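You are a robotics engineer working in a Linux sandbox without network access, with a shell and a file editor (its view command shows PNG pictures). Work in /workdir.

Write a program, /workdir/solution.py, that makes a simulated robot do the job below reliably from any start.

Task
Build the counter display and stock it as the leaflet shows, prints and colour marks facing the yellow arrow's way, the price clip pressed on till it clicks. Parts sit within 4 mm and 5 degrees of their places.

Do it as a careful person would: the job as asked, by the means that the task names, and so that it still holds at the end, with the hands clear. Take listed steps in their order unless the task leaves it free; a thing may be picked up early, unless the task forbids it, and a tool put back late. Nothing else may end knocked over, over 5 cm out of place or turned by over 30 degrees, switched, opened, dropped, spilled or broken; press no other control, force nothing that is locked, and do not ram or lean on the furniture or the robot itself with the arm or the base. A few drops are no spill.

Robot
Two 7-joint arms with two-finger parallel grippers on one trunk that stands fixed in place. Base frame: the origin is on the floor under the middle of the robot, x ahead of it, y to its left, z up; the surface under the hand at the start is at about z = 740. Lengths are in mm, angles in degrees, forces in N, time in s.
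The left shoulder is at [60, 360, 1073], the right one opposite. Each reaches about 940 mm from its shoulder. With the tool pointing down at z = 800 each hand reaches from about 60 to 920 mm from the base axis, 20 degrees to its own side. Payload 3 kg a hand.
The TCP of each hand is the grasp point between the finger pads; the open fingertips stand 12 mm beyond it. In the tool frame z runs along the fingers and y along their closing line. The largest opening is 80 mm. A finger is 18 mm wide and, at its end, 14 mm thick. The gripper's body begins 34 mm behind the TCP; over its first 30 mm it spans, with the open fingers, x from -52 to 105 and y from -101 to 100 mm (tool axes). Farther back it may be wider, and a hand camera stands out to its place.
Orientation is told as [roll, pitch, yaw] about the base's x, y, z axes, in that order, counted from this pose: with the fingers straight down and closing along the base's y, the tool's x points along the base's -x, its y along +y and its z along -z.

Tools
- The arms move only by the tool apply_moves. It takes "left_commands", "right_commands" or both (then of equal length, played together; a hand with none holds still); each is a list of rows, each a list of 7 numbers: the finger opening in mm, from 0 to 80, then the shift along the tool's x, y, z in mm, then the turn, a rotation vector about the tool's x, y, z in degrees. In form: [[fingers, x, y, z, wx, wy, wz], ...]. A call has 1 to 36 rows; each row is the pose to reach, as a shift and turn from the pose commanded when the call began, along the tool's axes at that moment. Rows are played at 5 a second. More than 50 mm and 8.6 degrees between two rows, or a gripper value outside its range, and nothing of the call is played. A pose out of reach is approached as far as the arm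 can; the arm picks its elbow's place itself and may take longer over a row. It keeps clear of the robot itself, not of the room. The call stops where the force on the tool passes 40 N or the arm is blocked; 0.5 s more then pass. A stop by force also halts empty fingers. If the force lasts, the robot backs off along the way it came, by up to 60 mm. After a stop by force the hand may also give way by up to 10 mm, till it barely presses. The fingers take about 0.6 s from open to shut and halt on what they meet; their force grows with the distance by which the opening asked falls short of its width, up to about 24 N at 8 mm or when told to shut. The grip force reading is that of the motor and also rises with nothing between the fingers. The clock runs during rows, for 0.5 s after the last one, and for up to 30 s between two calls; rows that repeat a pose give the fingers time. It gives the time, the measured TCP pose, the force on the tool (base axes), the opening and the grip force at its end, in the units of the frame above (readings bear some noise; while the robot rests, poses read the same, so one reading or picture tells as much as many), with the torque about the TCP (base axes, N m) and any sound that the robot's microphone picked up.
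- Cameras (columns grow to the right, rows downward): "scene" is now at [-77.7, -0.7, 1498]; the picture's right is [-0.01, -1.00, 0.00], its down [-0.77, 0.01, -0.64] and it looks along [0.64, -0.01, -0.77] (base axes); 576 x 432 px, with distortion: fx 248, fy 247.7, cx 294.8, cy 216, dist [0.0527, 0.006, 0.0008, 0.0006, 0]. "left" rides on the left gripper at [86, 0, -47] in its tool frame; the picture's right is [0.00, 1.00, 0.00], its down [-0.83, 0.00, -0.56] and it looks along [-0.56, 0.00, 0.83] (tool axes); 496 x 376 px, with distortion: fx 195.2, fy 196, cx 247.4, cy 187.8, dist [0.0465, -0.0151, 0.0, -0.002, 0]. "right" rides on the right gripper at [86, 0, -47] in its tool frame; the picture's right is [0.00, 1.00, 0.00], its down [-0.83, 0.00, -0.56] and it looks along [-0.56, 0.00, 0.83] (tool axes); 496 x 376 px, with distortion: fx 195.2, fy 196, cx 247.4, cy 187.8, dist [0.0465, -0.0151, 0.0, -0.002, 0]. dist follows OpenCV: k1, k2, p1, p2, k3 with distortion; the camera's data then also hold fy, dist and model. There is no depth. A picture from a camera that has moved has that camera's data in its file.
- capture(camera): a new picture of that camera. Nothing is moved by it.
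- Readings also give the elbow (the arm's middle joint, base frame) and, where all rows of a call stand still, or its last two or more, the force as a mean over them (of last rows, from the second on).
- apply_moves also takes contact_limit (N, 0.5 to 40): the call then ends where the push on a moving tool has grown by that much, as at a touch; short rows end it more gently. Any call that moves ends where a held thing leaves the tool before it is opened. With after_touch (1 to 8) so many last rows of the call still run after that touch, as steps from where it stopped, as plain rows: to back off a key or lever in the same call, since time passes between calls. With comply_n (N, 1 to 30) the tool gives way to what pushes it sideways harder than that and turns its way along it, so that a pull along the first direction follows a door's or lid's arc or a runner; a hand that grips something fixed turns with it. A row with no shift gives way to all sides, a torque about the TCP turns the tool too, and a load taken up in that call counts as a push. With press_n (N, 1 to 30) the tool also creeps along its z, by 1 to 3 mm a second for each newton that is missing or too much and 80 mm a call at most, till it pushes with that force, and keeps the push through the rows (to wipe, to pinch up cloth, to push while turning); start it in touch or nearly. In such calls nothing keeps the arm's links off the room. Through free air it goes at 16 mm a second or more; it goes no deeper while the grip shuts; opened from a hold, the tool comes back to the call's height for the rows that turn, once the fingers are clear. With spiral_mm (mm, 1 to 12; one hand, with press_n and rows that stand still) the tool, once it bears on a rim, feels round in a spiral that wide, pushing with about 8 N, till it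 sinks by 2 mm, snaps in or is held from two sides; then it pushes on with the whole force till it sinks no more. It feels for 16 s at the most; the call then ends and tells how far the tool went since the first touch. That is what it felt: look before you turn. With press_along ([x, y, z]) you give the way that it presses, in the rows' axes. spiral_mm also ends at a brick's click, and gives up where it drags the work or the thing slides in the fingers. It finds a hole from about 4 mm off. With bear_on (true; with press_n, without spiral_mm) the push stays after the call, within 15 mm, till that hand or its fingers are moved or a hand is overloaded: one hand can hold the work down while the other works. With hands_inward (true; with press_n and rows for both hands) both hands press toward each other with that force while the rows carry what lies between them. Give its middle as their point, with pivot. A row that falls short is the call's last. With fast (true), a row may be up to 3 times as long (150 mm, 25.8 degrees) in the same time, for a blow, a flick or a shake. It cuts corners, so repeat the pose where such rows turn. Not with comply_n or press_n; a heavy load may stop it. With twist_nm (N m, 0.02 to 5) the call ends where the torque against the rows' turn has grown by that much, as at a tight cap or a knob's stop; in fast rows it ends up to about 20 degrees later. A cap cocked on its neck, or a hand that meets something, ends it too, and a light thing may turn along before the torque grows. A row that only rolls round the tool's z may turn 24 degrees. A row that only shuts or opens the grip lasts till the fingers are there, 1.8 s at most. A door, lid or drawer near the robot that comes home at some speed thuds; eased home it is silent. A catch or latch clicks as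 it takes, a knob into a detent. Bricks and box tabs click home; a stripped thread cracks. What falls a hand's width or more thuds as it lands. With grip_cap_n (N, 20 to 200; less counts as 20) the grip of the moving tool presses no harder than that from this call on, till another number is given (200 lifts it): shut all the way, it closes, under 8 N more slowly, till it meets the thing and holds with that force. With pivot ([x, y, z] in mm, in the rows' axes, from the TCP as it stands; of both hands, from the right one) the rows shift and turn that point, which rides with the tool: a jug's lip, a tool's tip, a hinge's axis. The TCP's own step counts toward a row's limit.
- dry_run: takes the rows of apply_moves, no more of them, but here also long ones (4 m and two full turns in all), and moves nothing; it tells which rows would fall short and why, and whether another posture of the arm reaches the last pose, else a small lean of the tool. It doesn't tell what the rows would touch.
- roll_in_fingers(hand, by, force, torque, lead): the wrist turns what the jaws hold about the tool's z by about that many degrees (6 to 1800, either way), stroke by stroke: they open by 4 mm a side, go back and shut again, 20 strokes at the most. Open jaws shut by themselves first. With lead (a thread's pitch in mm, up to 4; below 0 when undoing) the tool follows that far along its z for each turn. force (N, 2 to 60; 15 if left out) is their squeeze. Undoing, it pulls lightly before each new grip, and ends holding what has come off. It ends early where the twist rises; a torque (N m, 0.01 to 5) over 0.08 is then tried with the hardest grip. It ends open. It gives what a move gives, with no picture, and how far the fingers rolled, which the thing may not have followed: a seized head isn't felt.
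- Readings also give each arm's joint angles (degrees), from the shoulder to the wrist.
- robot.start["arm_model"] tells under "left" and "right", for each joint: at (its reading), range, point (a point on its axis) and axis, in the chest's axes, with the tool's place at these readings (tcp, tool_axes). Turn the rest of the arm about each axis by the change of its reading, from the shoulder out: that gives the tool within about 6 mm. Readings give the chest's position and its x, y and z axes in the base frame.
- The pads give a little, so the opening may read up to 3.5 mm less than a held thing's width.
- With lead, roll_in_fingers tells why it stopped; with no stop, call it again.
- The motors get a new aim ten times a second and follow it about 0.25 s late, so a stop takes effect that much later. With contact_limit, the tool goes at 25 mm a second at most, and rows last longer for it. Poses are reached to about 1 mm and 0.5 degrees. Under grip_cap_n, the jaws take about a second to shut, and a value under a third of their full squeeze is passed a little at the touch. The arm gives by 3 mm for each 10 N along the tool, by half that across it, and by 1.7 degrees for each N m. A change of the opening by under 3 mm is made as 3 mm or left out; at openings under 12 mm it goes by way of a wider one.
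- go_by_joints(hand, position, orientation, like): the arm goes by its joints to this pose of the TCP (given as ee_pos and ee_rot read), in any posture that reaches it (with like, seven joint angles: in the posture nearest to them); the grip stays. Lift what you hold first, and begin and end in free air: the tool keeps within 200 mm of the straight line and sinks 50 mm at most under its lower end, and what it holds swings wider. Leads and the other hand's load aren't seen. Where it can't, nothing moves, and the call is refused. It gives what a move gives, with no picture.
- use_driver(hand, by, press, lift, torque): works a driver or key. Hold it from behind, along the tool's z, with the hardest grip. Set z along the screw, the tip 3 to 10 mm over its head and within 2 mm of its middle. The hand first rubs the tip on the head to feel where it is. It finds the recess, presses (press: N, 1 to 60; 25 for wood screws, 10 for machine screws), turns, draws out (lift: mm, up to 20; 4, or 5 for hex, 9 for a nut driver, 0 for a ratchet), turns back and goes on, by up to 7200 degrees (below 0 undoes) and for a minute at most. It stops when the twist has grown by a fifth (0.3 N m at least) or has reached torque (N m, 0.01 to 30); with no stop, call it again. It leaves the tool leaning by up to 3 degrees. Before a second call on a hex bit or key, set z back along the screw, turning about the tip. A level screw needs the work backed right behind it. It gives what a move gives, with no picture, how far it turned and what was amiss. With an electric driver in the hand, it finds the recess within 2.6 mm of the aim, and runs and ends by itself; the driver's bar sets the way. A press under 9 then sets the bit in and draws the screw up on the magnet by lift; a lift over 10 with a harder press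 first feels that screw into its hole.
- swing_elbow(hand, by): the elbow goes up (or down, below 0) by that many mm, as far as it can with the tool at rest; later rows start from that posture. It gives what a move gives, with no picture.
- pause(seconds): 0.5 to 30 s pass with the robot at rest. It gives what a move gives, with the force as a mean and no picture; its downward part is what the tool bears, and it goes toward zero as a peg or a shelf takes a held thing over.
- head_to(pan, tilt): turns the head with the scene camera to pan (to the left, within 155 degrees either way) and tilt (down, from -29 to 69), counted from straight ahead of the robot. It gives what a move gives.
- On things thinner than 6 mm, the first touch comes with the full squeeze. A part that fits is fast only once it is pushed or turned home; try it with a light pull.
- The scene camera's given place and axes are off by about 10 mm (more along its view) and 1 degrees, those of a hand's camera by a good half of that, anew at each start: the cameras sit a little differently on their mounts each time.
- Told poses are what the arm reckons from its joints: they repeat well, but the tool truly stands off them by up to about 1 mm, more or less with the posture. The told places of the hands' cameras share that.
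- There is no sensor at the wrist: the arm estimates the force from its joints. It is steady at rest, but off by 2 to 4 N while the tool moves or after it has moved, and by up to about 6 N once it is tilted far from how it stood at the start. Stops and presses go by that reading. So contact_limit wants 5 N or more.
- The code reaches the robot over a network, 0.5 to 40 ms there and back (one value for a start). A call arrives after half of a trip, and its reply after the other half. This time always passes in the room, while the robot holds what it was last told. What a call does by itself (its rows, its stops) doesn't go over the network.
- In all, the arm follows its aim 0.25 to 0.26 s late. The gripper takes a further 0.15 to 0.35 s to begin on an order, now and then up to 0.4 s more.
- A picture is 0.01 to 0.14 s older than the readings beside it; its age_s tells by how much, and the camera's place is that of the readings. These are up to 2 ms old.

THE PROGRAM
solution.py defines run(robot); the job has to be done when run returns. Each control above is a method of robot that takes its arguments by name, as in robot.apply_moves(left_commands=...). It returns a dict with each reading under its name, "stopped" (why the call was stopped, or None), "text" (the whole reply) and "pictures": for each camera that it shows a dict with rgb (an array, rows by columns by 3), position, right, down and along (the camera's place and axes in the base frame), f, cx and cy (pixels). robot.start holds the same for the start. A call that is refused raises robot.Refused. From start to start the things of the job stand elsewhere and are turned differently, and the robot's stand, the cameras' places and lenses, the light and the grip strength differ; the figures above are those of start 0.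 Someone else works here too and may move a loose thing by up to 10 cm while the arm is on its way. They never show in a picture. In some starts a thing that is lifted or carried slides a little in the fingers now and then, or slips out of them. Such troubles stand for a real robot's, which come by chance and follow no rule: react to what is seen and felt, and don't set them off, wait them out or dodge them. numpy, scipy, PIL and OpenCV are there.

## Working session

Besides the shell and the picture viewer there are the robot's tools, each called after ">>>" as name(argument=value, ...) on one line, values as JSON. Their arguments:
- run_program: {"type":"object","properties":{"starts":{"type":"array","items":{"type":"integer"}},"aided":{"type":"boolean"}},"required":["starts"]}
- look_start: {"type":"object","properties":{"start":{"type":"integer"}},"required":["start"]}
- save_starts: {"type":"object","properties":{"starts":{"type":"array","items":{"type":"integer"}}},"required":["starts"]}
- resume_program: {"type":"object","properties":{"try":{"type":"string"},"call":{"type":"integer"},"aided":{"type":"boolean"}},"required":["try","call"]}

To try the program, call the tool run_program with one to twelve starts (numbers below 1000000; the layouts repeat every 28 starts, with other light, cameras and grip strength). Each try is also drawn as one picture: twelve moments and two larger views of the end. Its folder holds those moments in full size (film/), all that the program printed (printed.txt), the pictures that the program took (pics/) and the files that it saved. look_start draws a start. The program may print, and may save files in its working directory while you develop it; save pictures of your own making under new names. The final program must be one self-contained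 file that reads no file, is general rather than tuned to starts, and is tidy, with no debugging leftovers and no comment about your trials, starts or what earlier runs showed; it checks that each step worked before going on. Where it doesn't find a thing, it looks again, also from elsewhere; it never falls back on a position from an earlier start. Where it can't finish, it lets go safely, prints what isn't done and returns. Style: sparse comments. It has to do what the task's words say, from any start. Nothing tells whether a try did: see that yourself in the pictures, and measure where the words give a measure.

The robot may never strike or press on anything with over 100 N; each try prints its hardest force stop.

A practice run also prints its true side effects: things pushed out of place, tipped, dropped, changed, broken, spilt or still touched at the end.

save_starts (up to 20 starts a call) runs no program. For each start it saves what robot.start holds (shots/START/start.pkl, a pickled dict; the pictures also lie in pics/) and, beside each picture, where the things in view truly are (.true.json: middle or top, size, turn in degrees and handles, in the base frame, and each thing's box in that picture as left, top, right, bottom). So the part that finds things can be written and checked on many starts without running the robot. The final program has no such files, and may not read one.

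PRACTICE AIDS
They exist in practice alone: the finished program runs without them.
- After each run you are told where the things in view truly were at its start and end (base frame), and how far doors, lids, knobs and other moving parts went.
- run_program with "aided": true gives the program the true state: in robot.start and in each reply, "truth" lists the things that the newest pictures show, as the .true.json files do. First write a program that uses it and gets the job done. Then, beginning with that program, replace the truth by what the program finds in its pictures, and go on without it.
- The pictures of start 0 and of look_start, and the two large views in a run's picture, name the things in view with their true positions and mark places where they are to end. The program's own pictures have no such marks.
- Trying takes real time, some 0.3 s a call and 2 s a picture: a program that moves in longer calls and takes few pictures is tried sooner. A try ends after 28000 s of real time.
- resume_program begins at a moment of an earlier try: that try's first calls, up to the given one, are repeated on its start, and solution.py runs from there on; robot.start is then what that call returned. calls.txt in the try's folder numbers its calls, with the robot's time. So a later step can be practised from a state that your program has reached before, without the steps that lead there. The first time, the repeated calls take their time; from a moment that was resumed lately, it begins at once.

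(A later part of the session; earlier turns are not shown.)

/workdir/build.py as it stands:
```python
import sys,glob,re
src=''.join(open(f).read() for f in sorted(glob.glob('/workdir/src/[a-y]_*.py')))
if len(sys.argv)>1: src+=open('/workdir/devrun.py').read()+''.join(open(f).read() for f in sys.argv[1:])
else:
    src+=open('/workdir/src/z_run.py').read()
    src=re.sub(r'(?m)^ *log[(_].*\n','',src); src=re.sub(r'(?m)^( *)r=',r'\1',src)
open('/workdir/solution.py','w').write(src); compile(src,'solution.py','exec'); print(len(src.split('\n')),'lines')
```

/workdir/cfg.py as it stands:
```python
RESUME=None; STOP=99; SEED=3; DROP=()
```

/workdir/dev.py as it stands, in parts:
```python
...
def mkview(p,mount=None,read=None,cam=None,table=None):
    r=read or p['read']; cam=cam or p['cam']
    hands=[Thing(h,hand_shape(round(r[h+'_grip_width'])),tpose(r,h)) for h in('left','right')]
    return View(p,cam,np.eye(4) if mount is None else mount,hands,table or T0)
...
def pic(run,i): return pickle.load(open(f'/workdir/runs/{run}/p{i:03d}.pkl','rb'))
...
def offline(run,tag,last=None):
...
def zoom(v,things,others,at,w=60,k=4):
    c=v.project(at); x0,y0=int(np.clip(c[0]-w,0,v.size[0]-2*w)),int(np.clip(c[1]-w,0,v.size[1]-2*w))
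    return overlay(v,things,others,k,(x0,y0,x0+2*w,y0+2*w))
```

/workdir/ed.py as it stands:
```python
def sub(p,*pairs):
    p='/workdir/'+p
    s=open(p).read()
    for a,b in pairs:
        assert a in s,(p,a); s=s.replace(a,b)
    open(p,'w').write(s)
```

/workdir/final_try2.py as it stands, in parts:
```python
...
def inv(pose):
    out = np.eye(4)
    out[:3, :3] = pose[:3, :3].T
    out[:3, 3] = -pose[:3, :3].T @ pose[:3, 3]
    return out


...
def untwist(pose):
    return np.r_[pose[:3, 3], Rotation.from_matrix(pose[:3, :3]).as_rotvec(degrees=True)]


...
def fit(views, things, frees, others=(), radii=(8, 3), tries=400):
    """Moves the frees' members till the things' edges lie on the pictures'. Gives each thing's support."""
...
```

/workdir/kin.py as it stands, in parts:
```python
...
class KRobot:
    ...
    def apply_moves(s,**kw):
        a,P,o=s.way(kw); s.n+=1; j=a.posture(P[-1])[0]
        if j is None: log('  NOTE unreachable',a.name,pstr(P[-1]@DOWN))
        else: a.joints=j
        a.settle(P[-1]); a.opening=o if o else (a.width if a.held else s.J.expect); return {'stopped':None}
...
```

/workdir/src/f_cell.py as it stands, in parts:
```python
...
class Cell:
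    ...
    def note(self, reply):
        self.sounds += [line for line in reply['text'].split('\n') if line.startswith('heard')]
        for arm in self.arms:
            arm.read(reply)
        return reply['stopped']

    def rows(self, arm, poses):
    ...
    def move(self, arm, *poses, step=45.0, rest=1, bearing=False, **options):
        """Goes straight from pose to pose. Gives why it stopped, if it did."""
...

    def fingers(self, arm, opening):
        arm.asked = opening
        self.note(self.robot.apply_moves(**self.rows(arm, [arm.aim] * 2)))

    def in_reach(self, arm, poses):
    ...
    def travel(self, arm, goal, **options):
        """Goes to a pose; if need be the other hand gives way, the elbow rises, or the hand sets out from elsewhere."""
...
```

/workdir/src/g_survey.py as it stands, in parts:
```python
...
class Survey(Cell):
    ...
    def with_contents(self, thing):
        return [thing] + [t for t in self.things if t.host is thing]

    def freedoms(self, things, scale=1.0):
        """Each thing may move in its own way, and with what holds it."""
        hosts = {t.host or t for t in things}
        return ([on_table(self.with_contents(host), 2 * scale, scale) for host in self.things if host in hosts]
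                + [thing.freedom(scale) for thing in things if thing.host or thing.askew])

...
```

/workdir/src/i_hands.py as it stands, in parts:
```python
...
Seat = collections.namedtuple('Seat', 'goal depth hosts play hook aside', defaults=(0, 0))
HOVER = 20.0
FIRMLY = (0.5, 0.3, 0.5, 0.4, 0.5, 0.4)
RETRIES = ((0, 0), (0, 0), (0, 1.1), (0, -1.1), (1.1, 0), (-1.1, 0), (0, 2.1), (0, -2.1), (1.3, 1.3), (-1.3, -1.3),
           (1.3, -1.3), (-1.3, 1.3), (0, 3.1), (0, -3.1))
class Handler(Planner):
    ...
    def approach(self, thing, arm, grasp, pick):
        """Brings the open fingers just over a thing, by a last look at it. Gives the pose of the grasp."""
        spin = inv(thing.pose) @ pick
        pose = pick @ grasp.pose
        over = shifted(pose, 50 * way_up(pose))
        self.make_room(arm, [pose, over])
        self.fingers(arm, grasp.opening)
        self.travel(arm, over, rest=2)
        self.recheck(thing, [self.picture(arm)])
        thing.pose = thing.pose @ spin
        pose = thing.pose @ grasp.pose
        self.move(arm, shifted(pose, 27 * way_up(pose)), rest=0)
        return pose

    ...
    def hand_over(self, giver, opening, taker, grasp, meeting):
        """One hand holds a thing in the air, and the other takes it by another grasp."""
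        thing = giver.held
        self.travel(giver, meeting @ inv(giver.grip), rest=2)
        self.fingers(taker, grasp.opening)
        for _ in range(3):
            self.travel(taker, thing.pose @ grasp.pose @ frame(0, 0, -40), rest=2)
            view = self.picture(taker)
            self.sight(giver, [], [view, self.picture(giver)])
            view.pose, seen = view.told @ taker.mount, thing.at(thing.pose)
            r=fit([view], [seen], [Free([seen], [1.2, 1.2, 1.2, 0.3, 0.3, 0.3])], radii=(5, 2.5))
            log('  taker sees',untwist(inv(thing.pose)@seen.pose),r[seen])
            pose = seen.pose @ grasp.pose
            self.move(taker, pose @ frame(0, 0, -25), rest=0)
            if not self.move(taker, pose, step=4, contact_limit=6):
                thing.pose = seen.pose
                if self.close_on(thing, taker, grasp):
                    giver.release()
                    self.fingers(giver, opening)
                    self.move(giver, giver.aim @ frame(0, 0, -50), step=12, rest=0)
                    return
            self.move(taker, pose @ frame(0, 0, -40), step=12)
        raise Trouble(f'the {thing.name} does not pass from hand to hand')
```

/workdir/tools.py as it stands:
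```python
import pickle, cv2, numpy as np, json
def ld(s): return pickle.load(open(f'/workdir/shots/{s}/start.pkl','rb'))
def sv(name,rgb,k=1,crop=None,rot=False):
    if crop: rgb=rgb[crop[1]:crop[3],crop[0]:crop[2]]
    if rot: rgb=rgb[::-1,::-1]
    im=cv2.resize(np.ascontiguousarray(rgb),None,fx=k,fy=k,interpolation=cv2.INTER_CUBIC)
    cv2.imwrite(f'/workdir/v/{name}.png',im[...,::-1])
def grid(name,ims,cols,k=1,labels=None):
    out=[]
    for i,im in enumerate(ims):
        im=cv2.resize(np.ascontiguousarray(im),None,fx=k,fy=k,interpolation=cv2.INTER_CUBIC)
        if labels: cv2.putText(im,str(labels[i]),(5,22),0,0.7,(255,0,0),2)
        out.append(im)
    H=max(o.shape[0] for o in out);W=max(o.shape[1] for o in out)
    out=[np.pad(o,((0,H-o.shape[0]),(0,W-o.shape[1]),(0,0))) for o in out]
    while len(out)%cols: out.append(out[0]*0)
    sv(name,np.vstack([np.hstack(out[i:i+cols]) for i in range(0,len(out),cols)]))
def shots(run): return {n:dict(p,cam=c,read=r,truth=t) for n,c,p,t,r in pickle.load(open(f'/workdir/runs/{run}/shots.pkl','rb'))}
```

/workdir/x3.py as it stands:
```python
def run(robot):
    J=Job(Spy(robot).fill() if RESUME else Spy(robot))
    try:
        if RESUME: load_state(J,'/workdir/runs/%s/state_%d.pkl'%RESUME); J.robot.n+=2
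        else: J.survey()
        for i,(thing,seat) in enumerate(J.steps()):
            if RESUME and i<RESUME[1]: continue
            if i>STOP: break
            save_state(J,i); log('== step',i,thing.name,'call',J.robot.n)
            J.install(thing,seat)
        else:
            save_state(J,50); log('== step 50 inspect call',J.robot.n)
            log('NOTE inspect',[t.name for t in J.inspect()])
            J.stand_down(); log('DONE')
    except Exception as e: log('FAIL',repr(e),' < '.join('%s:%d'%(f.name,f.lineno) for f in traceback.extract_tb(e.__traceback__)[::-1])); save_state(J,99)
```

View /workdir/v/a.png

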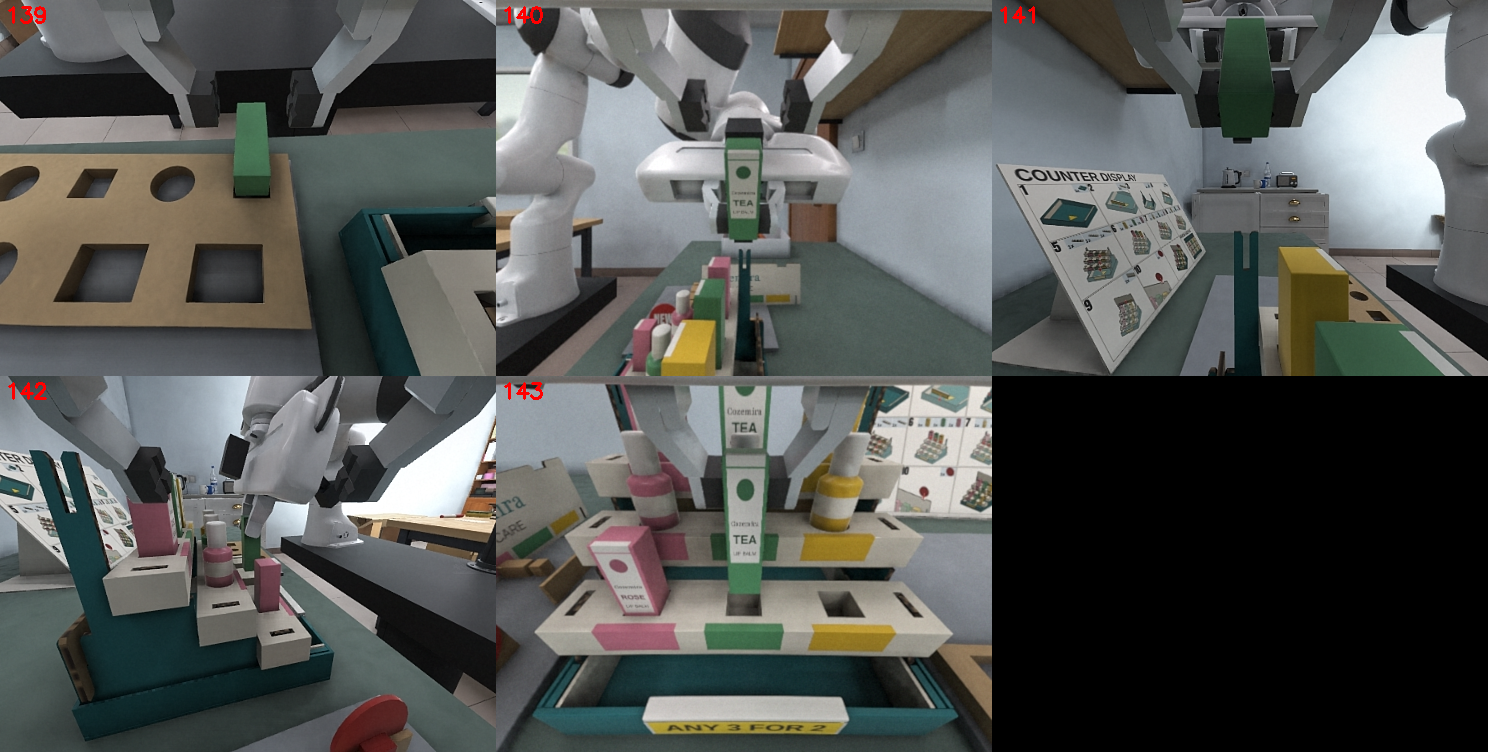

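```bash
cd /workdir && python - <<'E'
from ed import sub
sub('src/f_cell.py',('''    def fingers(self, arm, opening):
        arm.asked = opening
        self.note(self.robot.apply_moves(**self.rows(arm, [arm.aim] * 2)))
''','''    def fingers(self, arm, opening, **options):
        arm.asked = opening
        self.note(self.robot.apply_moves(**self.rows(arm, [arm.aim] * 2), **options))
'''))
sub('src/i_hands.py',('''        self.fingers(arm, grasp.opening)
        self.travel(arm, over, rest=2)
''','''        self.fingers(arm, grasp.opening, grip_cap_n=FULL_GRIP)
        self.travel(arm, over, rest=2)
'''),('''HOVER = 20.0
''','''HOVER = 20.0
LIGHT_GRIP, FULL_GRIP = 20, 200
'''),('''        self.travel(giver, meeting @ inv(giver.grip), rest=2)
        self.fingers(taker, grasp.opening)
''','''        self.travel(giver, meeting @ inv(giver.grip), rest=2)
        # Two full grips at once can crush a carton.
        squeeze = LIGHT_GRIP if thing.hollow else FULL_GRIP
        self.fingers(giver, 0, grip_cap_n=squeeze)
        self.fingers(taker, grasp.opening, grip_cap_n=squeeze)
'''),('''                    self.fingers(giver, opening)
                    self.move(giver''','''                    self.fingers(giver, opening)
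                    self.fingers(taker, 0, grip_cap_n=FULL_GRIP)
                    self.move(giver'''))
E
cat src/z_run.py; ./lg.sh 051_start142 250 | awk '/== step 16/{f=1} f' | grep  "sits\|lowered\|inspect\|sight\|==" | cut -c1-330;  echo "RESUME=('051_start156',14); STOP=14; SEED=3; DROP=()" > cfg.py && python build.py cfg.py devstate.py x3.py
```

```text
def run(robot):
    job = Job(robot)
    left = [thing for thing, _ in job.steps()]
    try:
        job.survey()
        for thing, seat in job.steps():
            job.install(thing, seat)
            left.remove(thing)
        left = job.inspect()
    except (Trouble, Moved, robot.Refused) as trouble:
        print(f'Stopped: {trouble}.')
    job.stand_down()
    print(f'Not in place: {", ".join(thing.name for thing in left)}.' if left else 'The display is built and stocked.')
== step 16 header call 549
 sight header [-0.1 -0.2 0.9 0.6 0.3 -0.1] header 0.86/408 base 0.32/280 near wi 0.51/70 far win 0.63/76 cream t 0.62/287 lip bal 0.66/307 serum t 0.64/244
 lowered header left 0.0
 sight header [ 0. 0. -0.5 0. 0.1 -0. ] header 0.72/302 base 0.30/215 near wi 0.50/51 far win 0.61/75 cream t 0.51/330 lip bal 0.66/295 serum t 0.58/212
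 sits header [0.5 0.3 0.7 0.2 0.1 0.1]
 sits header [0. 0. 1.9 0.5 0.6 0.1]
== step 17 topper call 578
 sight topper [-0.1 -0.1 0.3 0.3 0.1 0.4] topper 0.62/79 base 0.39/383 header 0.69/603
 sight topper [-0.2 0. 0.2 0. 0.1 0.2] topper 0.59/94 base 0.38/394 header 0.64/557
 lowered topper left -0.2
 sight topper [ 0.6 -0.2 0.4 0.3 0.3 -0.1] topper 0.46/71 base 0.48/312 header 0.61/395
 sits topper [0.8 0.9 0.9 1.3 0.1 0.1]
 sits topper [0.5 4.1 0.2 5.6 0.1 1.9]
 sits topper [0.2 0.1 1.6 1.7 0. 0. ]
== step 50 inspect call 616
 inspect base 0.31/301 brace 0.00/0 header 0.58/329 near win 0.58/84 far wing 0.64/82 topper 0.78/101 cream ti 0.53/355 lip balm 0.69/402 serum ti 0.69/425 clip 0.59/194 pink cre 0.68/169 green cr 0.64/172 yellow c 0.55/175 pink ser 0.63/109 green se
 sits clip [0.4 0.4 1. 0.4 0.2 0. ]
 sits near wing [0.1 0.1 0.8 0.1 0.1 0.3]
 sits far wing [0.4 0.9 0. 0.3 0. 0.1]
 sits brace [1.2 0.1 0.5 0.7 0.2 0.3]
 sits lip balm tier [0.4 1.4 0.3 0.2 0.2 0.2]
 sits serum tier [0.7 0.9 0.3 0. 0.2 0.4]
 sits cream tier [0.2 0.8 1. 5.1 0. 0. ]
 sits pink cream [1.3 1.6 0.1 5.2 0.7 1.1]
 sits green cream [0.7 1.1 0.8 5.8 0.2 0.5]
 sits yellow cream [0.1 0.6 0.3 5.1 0.2 0.3]
 sits pink serum [0.4 0.6 0.2 0.6 0. 0. ]
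 sits green serum [1.1 0.4 0.5 0.7 0. 0. ]
 sits yellow serum [0.8 0.1 0.4 0.8 0. 0. ]
 sits pink lip balm [0.4 0.1 0.5 0.6 0.4 0.2]
 sits green lip balm [0.8 0.8 0.1 0.5 0.2 0.4]
 sits yellow lip balm [0.8 0.2 0.5 0.2 0.3 0.5]
 sits header [0.4 1. 0.4 0.3 0.4 0.3]
 sits topper [0.2 0.6 1.2 2.4 0.1 0.2]
NOTE inspect ['green cream']
2813 lines
```

>>> resume_program(try="051_start156", call=635)

```text
start 156: the program ran to its end; ended at 1241 s after 77 calls; force stops 0; side effects: none; picture: runs/052_start156/film.png
truly, at the start (base frame, mm): display base middle [500.0, 40.0, 758.0], turned -90.0 degrees; stepped wing middle [495.0, 399.0, 849.0], turned -87.0 degrees; stepped wing middle [497.0, 363.0, 849.0], turned -87.0 degrees; back brace middle [500.0, 293.0, 777.0], turned 3.0 degrees; header card middle [498.0, 328.0, 799.0], turned 3.0 degrees; round topper middle [423.0, 234.0, 785.0], turned 3.0 degrees; lip balm tier middle [550.0, -253.0, 762.0], turned -92.0 degrees; lip balm carton middle [356.0, -245.0, 785.0], turned -92.0 degrees; lip balm carton middle [361.0, -133.0, 785.0], turned -92.0 degrees; lip balm carton middle [454.0, -454.0, 751.0], turned -170.0 degrees; serum tier middle [616.0, -255.0, 762.0], turned -92.0 degrees; serum bottle middle [354.0, -301.0, 788.0], turned -92.0 degrees; serum bottle middle [413.0, -280.0, 788.0], turned -92.0 degrees; serum bottle middle [358.0, -189.0, 788.0], turned -92.0 degrees; cream tier middle [484.0, -250.0, 762.0], turned -92.0 degrees; cream carton middle [358.0, -438.0, 782.0], turned 31.0 degrees
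truly, at the end (base frame, mm): display base middle [503.0, 42.0, 758.0], turned -91.0 degrees; stepped wing middle [514.0, -69.0, 844.0], turned -91.0 degrees; stepped wing middle [518.0, 153.0, 844.0], turned -91.0 degrees; back brace middle [600.0, 40.0, 812.0], turned -91.0 degrees; header card middle [599.0, 333.0, 799.0], turned 3.0 degrees; round topper middle [423.0, 233.0, 785.0], turned 3.0 degrees; lip balm tier middle [447.0, 44.0, 793.0], turned -91.0 degrees; lip balm carton middle [448.0, 110.0, 822.0], turned -91.0 degrees; lip balm carton middle [447.0, 44.0, 822.0], turned -91.0 degrees; serum tier middle [497.0, 43.0, 829.0], turned -91.0 degrees; serum bottle middle [498.0, 108.0, 861.0], turned 127.0 degrees; serum bottle middle [497.0, 43.0, 861.0], turned -140.0 degrees; serum bottle middle [496.0, -23.0, 861.0], turned 94.0 degrees; cream tier middle [546.0, 42.0, 865.0], turned -91.0 degrees; cream carton middle [547.0, 108.0, 900.0], turned -91.0 degrees; cream carton middle [546.0, 43.0, 900.0], turned -91.0 degrees
Looking again, as the green lip balm is not where it was.
```

```bash
cd /workdir && python - <<'E'
from dev import *
for run in ('051_start142','048_start151','051_start143'):
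    out=[]
    for k in [*range(7,18),50]:
        st=pickle.load(open(f'runs/{run}/state_{k}.pkl','rb')); P={t[0]:t[1] for t in st['things']}
        out.append('%.1f'%untwist(inv(P['base'])@P['cream tier'])[3])
    print(run,' '.join(out))
run='051_start142'; J=offline(run,50); n=len(glob.glob(f'runs/{run}/p[0-9]*.pkl')); ims=[]; V=[]
for i in (n-2,n-1):
    p=pic(run,i); V.append(mkview(p,getattr(J,p['cam']).mount,table=J.table))
t=J.part['cream tier']
for v in V: ims.append(zoom(v,[t],J.things,t.middle,90,3))
parts=J.with_contents(J.base); r=fit(V,parts,J.freedoms(parts),J.things,(5,3)); print(r[t],untwist(inv(J.base.pose)@t.pose))
for v in V: ims.append(zoom(v,[t],J.things,t.middle,90,3))
grid('a',ims,2,1)
E
```

```text
051_start142 -0.0 -0.6 -0.3 -0.3 0.2 -0.0 -0.1 -0.3 -0.3 -0.2 -3.6 -3.6
048_start151 -0.2 0.1 -0.5 -2.9 -0.6 -0.2 -0.4 -0.0 -0.2 -0.8 -1.8 -1.8
051_start143 0.0 0.2 -0.1 -0.4 -0.1 0.2 0.1 -0.0 0.1 0.4 -1.9 -1.9
(np.float64(0.532199815820336), 355) [  0.07  40.72 111.02  -5.15  -0.01  -0.16]
```

View /workdir/v/a.png

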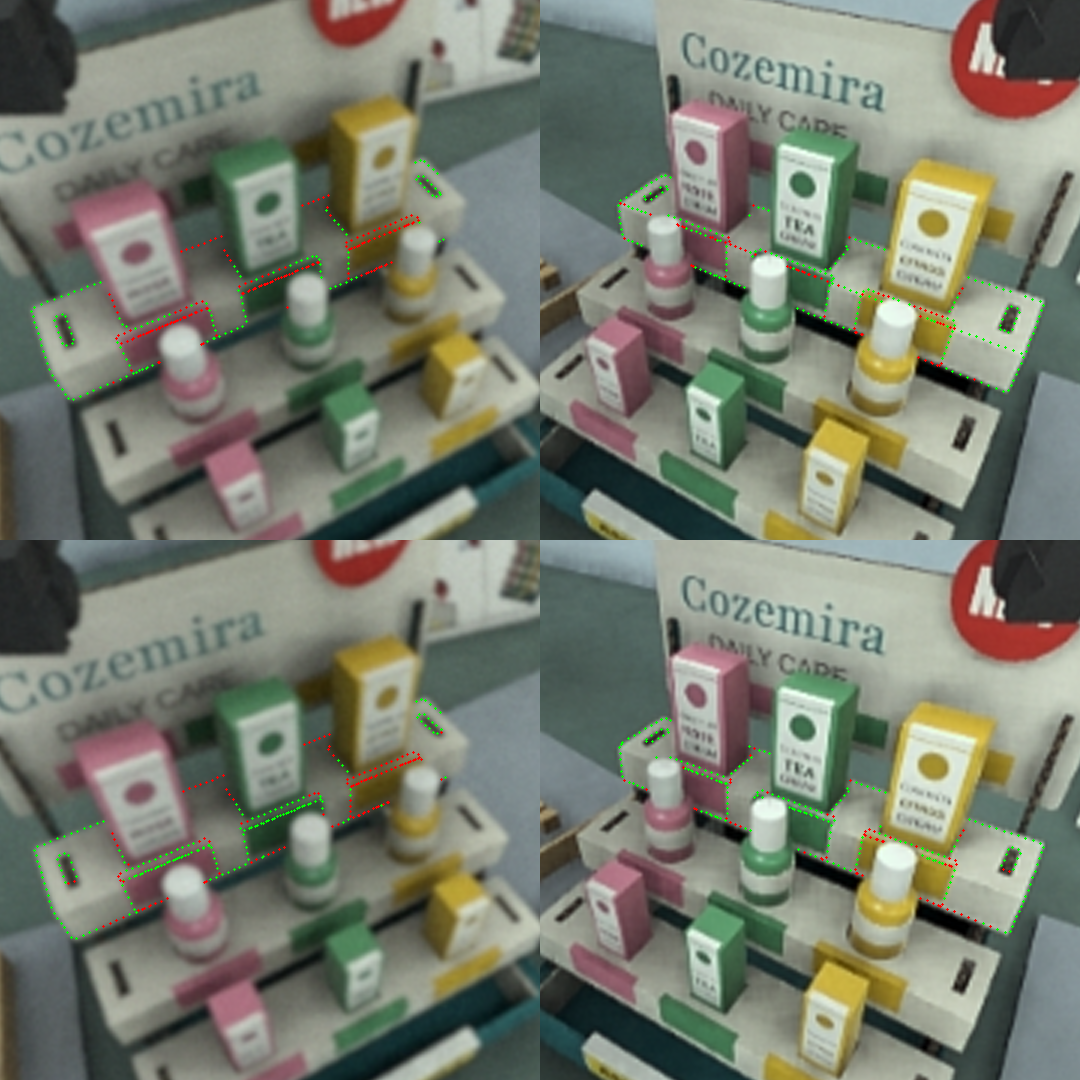

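```bash
cd /workdir && cat cfg.py && ls src && wc -l src/*.py && grep -n "def " src/j_job.py src/i_hands.py
```

```text
RESUME=('051_start156',14); STOP=14; SEED=3; DROP=()
a_geom.py
b_models.py
c_vision.py
d_search.py
e_arm.py
f_cell.py
g_survey.py
h_plan.py
i_hands.py
j_job.py
z_run.py
   264 src/a_geom.py
   160 src/b_models.py
   290 src/c_vision.py
   188 src/d_search.py
   125 src/e_arm.py
   295 src/f_cell.py
   492 src/g_survey.py
   330 src/h_plan.py
   330 src/i_hands.py
   268 src/j_job.py
    15 src/z_run.py
  2757 total
src/j_job.py:12:    def spanning(self, y, entry, rest):
src/j_job.py:18:    def steps(self):
src/j_job.py:37:    def ways(self, thing, goal):
src/j_job.py:43:    def slide(self, thing, plans):
src/j_job.py:69:    def cost_of(self, thing, goal):
src/j_job.py:72:    def slide_header(self, thing, goal):
src/j_job.py:88:    def ease_rack(self, thing, goal):
src/j_job.py:105:    def draw_out(self, thing, goal):
src/j_job.py:123:    def move_aside(self, thing, goal):
src/j_job.py:135:    def carry(self, thing, plans):
src/j_job.py:144:    def lay_out(self, thing, _):
src/j_job.py:151:    def look_again(self, thing, _):
src/j_job.py:157:    def clear_around(self, thing, _):
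src/j_job.py:170:    def fetch(self, thing, seat):
src/j_job.py:192:    def in_place(self, thing, seat, views):
src/j_job.py:199:    def put_back(self):
src/j_job.py:204:    def install(self, thing, seat):
src/j_job.py:241:    def inspect(self):
src/j_job.py:254:    def stand_down(self):
src/i_hands.py:18:    def nearby(self, thing, views):
src/i_hands.py:24:    def recheck(self, thing, views):
src/i_hands.py:44:    def lower(self, arm, pose, slow, limit, up=UP):
src/i_hands.py:54:    def approach(self, thing, arm, grasp, pick):
src/i_hands.py:68:    def grip(self, thing, arm, grasp, pick):
src/i_hands.py:82:    def close_on(self, thing, arm, grasp):
src/i_hands.py:98:    def lift(self, arm):
src/i_hands.py:101:    def let_go(self, arm, opening):
src/i_hands.py:108:    def watch(self, arm, final):
src/i_hands.py:122:    def fit_held(self, arm, views):
src/i_hands.py:129:        def rate(pose, sigma, radii, tries):
src/i_hands.py:150:    def sight(self, arm, hosts, views):
src/i_hands.py:167:    def press_home(self, arm):
src/i_hands.py:176:    def clicked(self):
src/i_hands.py:179:    def descend(self, arm, seat, hand):
src/i_hands.py:195:    def sits(self, thing, seat, slack=1.0):
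src/i_hands.py:203:    def turned(self, arm, grasp):
src/i_hands.py:207:    def regrip(self, arm, grasp):
src/i_hands.py:226:    def look_at_card(self, arm, grasp, goal):
src/i_hands.py:236:    def insert(self, arm, grasp, seat, spin):
src/i_hands.py:244:        def hand(lift, back=0):
src/i_hands.py:249:        def hover():
src/i_hands.py:287:    def stand(self, arm, place):
src/i_hands.py:299:    def set_down(self, arm, opening, place):
src/i_hands.py:304:    def hand_over(self, giver, opening, taker, grasp, meeting):
```

```bash
cd /workdir && cat src/j_job.py
```

```text
# ---------------------------------------------------------------- the job

MOST_GOES = 14
MOST_TROUBLES = 3


class Job(Handler):
    rack_eased = False

    def spanning(self, y, entry, rest):
        """The pose of a part that joins the wings: it meets them at one height and comes to rest at another."""
        left, right = sorted((apply(wing.pose, [0, y, entry]) for wing in self.wings),
                             key=lambda point: point @ self.base.pose[:3, 0])
        return frame(*(left + right)[:2] / 2, TABLE + FLOOR + rest, heading(right - left))

    def steps(self):
        """The parts in the leaflet's order, each with its seat."""
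        base, wings, card = self.base, self.wings, (1, 0.7, 1, 1.5, 0.4, 0.3)
        yield self.clip, Seat(lambda: base.pose @ frame(0, -108.6, 39), 21, [base], (2, 0.4, 1, 1, 1, 0.3), 15.5)
        for wing, side in zip(wings, (-1, 1)):
            yield wing, Seat(lambda s=side: base.pose @ frame(s * SIDE, 11.9, FLOOR), 32, [base],
                             (0.6, 0.8, 0.7, 0.3, 1.5, 0.3))
        yield self.brace, Seat(lambda: self.spanning(82.5, 89, 40), 49, [base, *wings], card, aside=5)
        for kind, (y, z) in STEPS.items():
            yield self.part[f'{kind} tier'], Seat(lambda y=y, z=z: self.spanning(y, z + 26, z), 26, [base, *wings],
                                                  (1.5, 1, 0.7, 0.7, 0.3, 0.4), aside=-8 * (kind == 'cream'))
        for kind, (colour, x) in itertools.product(('cream', 'serum', 'lip balm'), POCKETS.items()):
            tier = self.part[f'{kind} tier']
            yield self.part[f'{colour} {kind}'], Seat(lambda t=tier, x=x: t.pose @ frame(x, 0, 6), 20, [base, *self.tiers],
                                                      (0.8, 0.8, 1.5, 2, 2, 2))
        yield self.header, Seat(lambda: self.spanning(63.5, 200, 147), 53, [base, *wings, *self.tiers], card)
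        yield self.part['topper'], Seat(lambda: self.header.pose @ frame(75, 0, 99), 26, [base, self.header],
                                        (1.5, 0.7, 1.5, 2, 2, 1.5), 21.5)

    def ways(self, thing, goal):
        """Ways to take a thing to its goal, each with one plan for every hand that holds it."""
        ways = [(plan,) for plan in self.plans(thing, goal) if plan.cost < 15]
        upright = thing.pose[2, 2] > 0.99 and not thing.askew
        return ways if ways or upright else self.relays(thing, goal)

    def slide(self, thing, plans):
        """Moves the rack, or a card along its slot, by gripping or by pushing it."""
        obstacles = self.obstacles(thing)
        plans = [plan for plan in sorted(plans, key=lambda plan: plan.cost) if self.clearance(
            plan.arm, [plan.pick @ plan.grasp.pose, plan.place @ plan.grasp.pose], obstacles, plan.grasp.opening) > 2]
        plan = self.choose(thing, plans, 0)
        if not plan:
            return False
        arm, host = plan.arm, thing.host
        by = (plan.place - plan.pick)[:3, 3] @ self.rack.pose[:3, :3] * [1, 1, 0]
        self.make_room(arm, [plan.place @ plan.grasp.pose])
        self.grip(thing, arm, plan.grasp, plan.pick)
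        by, start = self.rack.pose[:3, :3] @ by, arm.aim
        things = {t: t.pose for t in self.with_contents(thing)}
        slack = 0 if arm.held else PUSH_GAP * by / np.linalg.norm(by)
        lift = 2 if host and arm.held else 0
        end = shifted(start, by + slack)
        self.move(arm, raised(start, lift), raised(end, lift), end, step=5, rest=0, bearing=True, contact_limit=18)
        gone = (arm.pose - start)[:3, 3] * [1, 1, 0] - slack
        self.move(arm, shifted(arm.aim, -0.5 * slack), bearing=True)
        self.let_go(arm, plan.grasp.opening)
        thing.host = host
        for t, pose in things.items():
            t.pose = shifted(pose, gone)
        return True

    def cost_of(self, thing, goal):
        return min((way[0].cost for way in self.ways(thing, goal)), default=np.inf)

    def slide_header(self, thing, goal):
        """The header stands in the hand's way in the rack; it can slide along its slot."""
        header, start = self.header, self.header.pose
        if header not in self.things or header.host is not self.rack or thing is header:
            return False
        now, before, plans = apply(inv(self.rack.pose), start[:3, 3])[0], self.cost_of(thing, goal), []
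        for x in (-100, 100, -88, -80, 80, -74):
            header.pose = end = self.rack.pose @ frame(x)
            clear = header.corners[:, 0].min() > self.left.shoulder[0] + 100
            after = self.cost_of(thing, goal) if clear and abs(x - now) > 15 else np.inf
            header.pose = start
            if after < before - 1:
                plans += [plan._replace(cost=plan.cost + after)
                          for plan in self.plans(header, end, grasps_of('header') + pushing_grasps(np.sign(x - now)))]
        return self.slide(header, plans)

    def ease_rack(self, thing, goal):
        """The display stands in the hand's way at the rack; the rack can give a little."""
        rack, start, plans = self.rack, thing.pose, []
        if thing.host is not rack or self.rack_eased:
            return False
        before = self.cost_of(thing, goal)
        for far, way in itertools.product((25, 38), (90, 60, 120, 30, 150)):
            by = far * (rack.pose @ frame(yaw=way))[:3, 0]
            thing.pose = shifted(start, by)
            after = self.cost_of(thing, goal)
            thing.pose = start
            if after < before - 1:
                plans += [plan._replace(cost=plan.cost + after + far / 10)
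                          for plan in self.plans(rack, shifted(rack.pose, by))]
        self.rack_eased = self.slide(rack, plans)
        return self.rack_eased

    def draw_out(self, thing, goal):
        """Draws a thing that lies flat with the fingertips to where there is room to grip it."""
        flat = abs(thing.pose[2, :2]).max() > 0.95 and not thing.round and not thing.host
        plan = flat and self.choose(thing, self.drags(thing, goal), 0)
        if not plan:
            return False
        arm = plan.arm
        self.make_room(arm, [plan.place @ plan.grasp.pose])
        pose = self.approach(thing, arm, plan.grasp, plan.pick)
        if abs(self.lower(arm, raised(pose, -7), [(0, 12)], 5) - 7) < 3:
            pressed = raised(arm.pose, -1.3)
            self.move(arm, pressed, bearing=True)
            self.move(arm, shifted(pressed, (plan.place - plan.pick)[:3, 3]), step=4, bearing=True, contact_limit=25)
            thing.pose = shifted(thing.pose, (arm.pose - pressed)[:3, 3] * [1, 1, 0])
        self.move(arm, raised(arm.aim, 50), step=12)
        thing.sure = False
        return True

    def move_aside(self, thing, goal):
        """Sets a thing down where it can be gripped as its goal needs."""
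        if not thing.goods and thing not in self.tiers:
            return False
        stops = (spot @ frame(yaw=yaw) for spot in self.free_spots(thing) for yaw in range(0, 360, 45))
        if thing in self.tiers:
            on_tray = (self.tray.pose @ frame(0, y, 0, yaw) for y in (66, 90, 120) for yaw in (0, 180))
            others = self.obstacles(thing)
            stops = itertools.chain((stop for stop in on_tray
                                     if gap_between(blocks_of([thing.at(raised(stop, 4))]), others) > 3), stops)
        return self.carry(thing, self.by_way_of(thing, goal, stops))

    def carry(self, thing, plans):
        plan = self.choose(thing, plans)
        if not plan:
            return False
        self.grip(thing, plan.arm, plan.grasp, plan.pick)
        self.lift(plan.arm)
        self.set_down(plan.arm, plan.grasp.opening, plan.place)
        return True

    def lay_out(self, thing, _):
        """Takes a fallen thing out into the open."""
        if thing.host or thing.pose[2, 2] > 0.99 or not self.carry(thing, self.lay_outs(thing)):
            return False
        thing.sure, thing.askew = False, not thing.resting(thing.pose)
        return True

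    def look_again(self, thing, _):
        if thing.host or thing.examined:
            return False
        self.examine(thing)
        return True

    def clear_around(self, thing, _):
        """Sets aside the nearest of the loose things that stand around a thing."""
        gaps = {t: gap_between(blocks_of([t]), blocks_of([thing]), 200) for t in self.things
                if t is not thing and not t.host and (t.goods or t in self.tiers)}
        for other in sorted((t for t in gaps if gaps[t] < 100), key=gaps.get):
            spots = (spot for spot in self.free_spots(other)
                     if np.linalg.norm(spot[:3, 3] - thing.middle) > 90 + thing.shape.radius + other.shape.radius)
            plans = [plan for spot in itertools.islice(spots, 8)
                     for plan in self.plans(other, spot @ frame(yaw=heading(other.pose[:, 0])))]
            if self.carry(other, sorted(plans, key=lambda plan: plan.cost)):
                return True
        return False

    def fetch(self, thing, seat):
        """Gets a thing into the hand that can put it in. Gives that hand's grasp and the thing's spin, or None."""
        if thing not in self.things:
            self.look_for(thing)
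        elif not thing.host and not thing.sure:
            self.examine(thing)
        goal = seat.goal()
        ways = self.ways(thing, goal)
        first = self.choose(thing, [way[0] for way in ways], seat.depth + HOVER)
        if not first:
            remedies = (self.move_aside, self.draw_out, self.slide_header, self.ease_rack, self.look_again, self.lay_out,
                        self.clear_around)
            if not any(remedy(thing, goal) for remedy in remedies):
                raise Trouble(f'there is no way to take the {thing.name}')
            return None
        last = next(way[-1] for way in ways if way[0] is first)
        self.grip(thing, first.arm, first.grasp, first.pick)
        self.lift(first.arm)
        if last is not first:
            self.hand_over(first.arm, first.grasp.opening, last.arm, last.grasp, first.place)
        return last.arm, last.grasp, inv(goal) @ last.place

    def in_place(self, thing, seat, views):
        """Whether these views show a thing in its seat."""
        things = [thing, *(host for host in seat.hosts if host in self.things)]
        support, count = fit(views, things, self.freedoms(things), self.things, (6, 3))[thing]
        log('  placed',thing.name,'%.2f/%d'%(support,count))
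        return (support > 0.2 or count < 15) and self.sits(thing, seat, 1.2)

    def put_back(self):
        for arm in self.arms:
            if arm.held:
                self.set_down(arm, min(80, arm.width + 14), self.home)

    def install(self, thing, seat):
        """Gets a thing into its seat. After a setback, what is in doubt is looked for before the next go."""
        hold = doubted = None
        troubles, self.base.reviewed = 0, False
        for _ in range(MOST_GOES):
            try:
                if hold:
                    self.swing_out(hold[0])
                else:
                    self.put_back()
                if doubted:
                    before = self.base.pose
                    self.look_for(doubted)
                    self.base.reviewed |= doubted is self.base and apart(before, self.base.pose)[0] < 5
                    doubted = None
                hold = hold or self.fetch(thing, seat)
                if hold:
                    arm, grasp, spin = hold
                    self.insert(arm, grasp, seat, spin)
                    if (self.in_place(thing, seat, [self.picture(arm)]) or thing is self.clip
                            or self.in_place(thing, seat, self.review(thing))):
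                        return
                    raise Moved(thing, 'is not in its place')
            except Moved as moved:
                log('  MOVED',moved)
                print(f'Looking again, as {moved}.')
                doubted = moved.thing
            except Trouble as trouble:
                log('  TROUBLE',trouble)
                troubles += 1
                if troubles == MOST_TROUBLES:
                    raise
                print(f'Trying again, as {trouble}.')
                doubted = doubted or (self.base if hold and hold[0].held else thing)
            hold = hold if hold and hold[0].held else None
        raise Trouble(f'the {thing.name} does not get to its place')

    def inspect(self):
        """Looks at the display from the front. Gives the parts that are not in their places."""
        points = grid_of(self.base.pose, (-120, 0, 120), (-110, 70), (40, 250))
        views = []
        for arm in self.arms:
            self.park(self.other(arm))
            views.append(self.look(arm, points, 290, azimuth=heading(self.base.pose[:, 1]) - 35 * arm.side, dip=42))
        parts = self.with_contents(self.base)
        supports = fit(views, parts, self.freedoms(parts), self.things, (5, 3))
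        log('  inspect',' '.join('%s %.2f/%d'%(t.name[:8],*r) for t,r in supports.items()))
        return [thing for thing, seat in self.steps()
                if (supports[thing][0] < 0.15 and supports[thing][1] > 30) or not self.sits(thing, seat, 1.2)]

    def stand_down(self):
        """Puts down whatever is held and takes both hands away."""
        try:
            self.put_back()
        except (Trouble, Moved) as trouble:
            print(f'Not put back, as {trouble}.')
        for arm in self.arms:
            if arm.held:
                self.lower(arm, at_height(arm.aim, TABLE + 10), [], 6)
                self.let_go(arm, min(80, arm.width + 14))
        for arm in self.arms:
            try:
                self.park(arm)
            except Trouble as trouble:
                print(f'Not clear, as {trouble}.')
```

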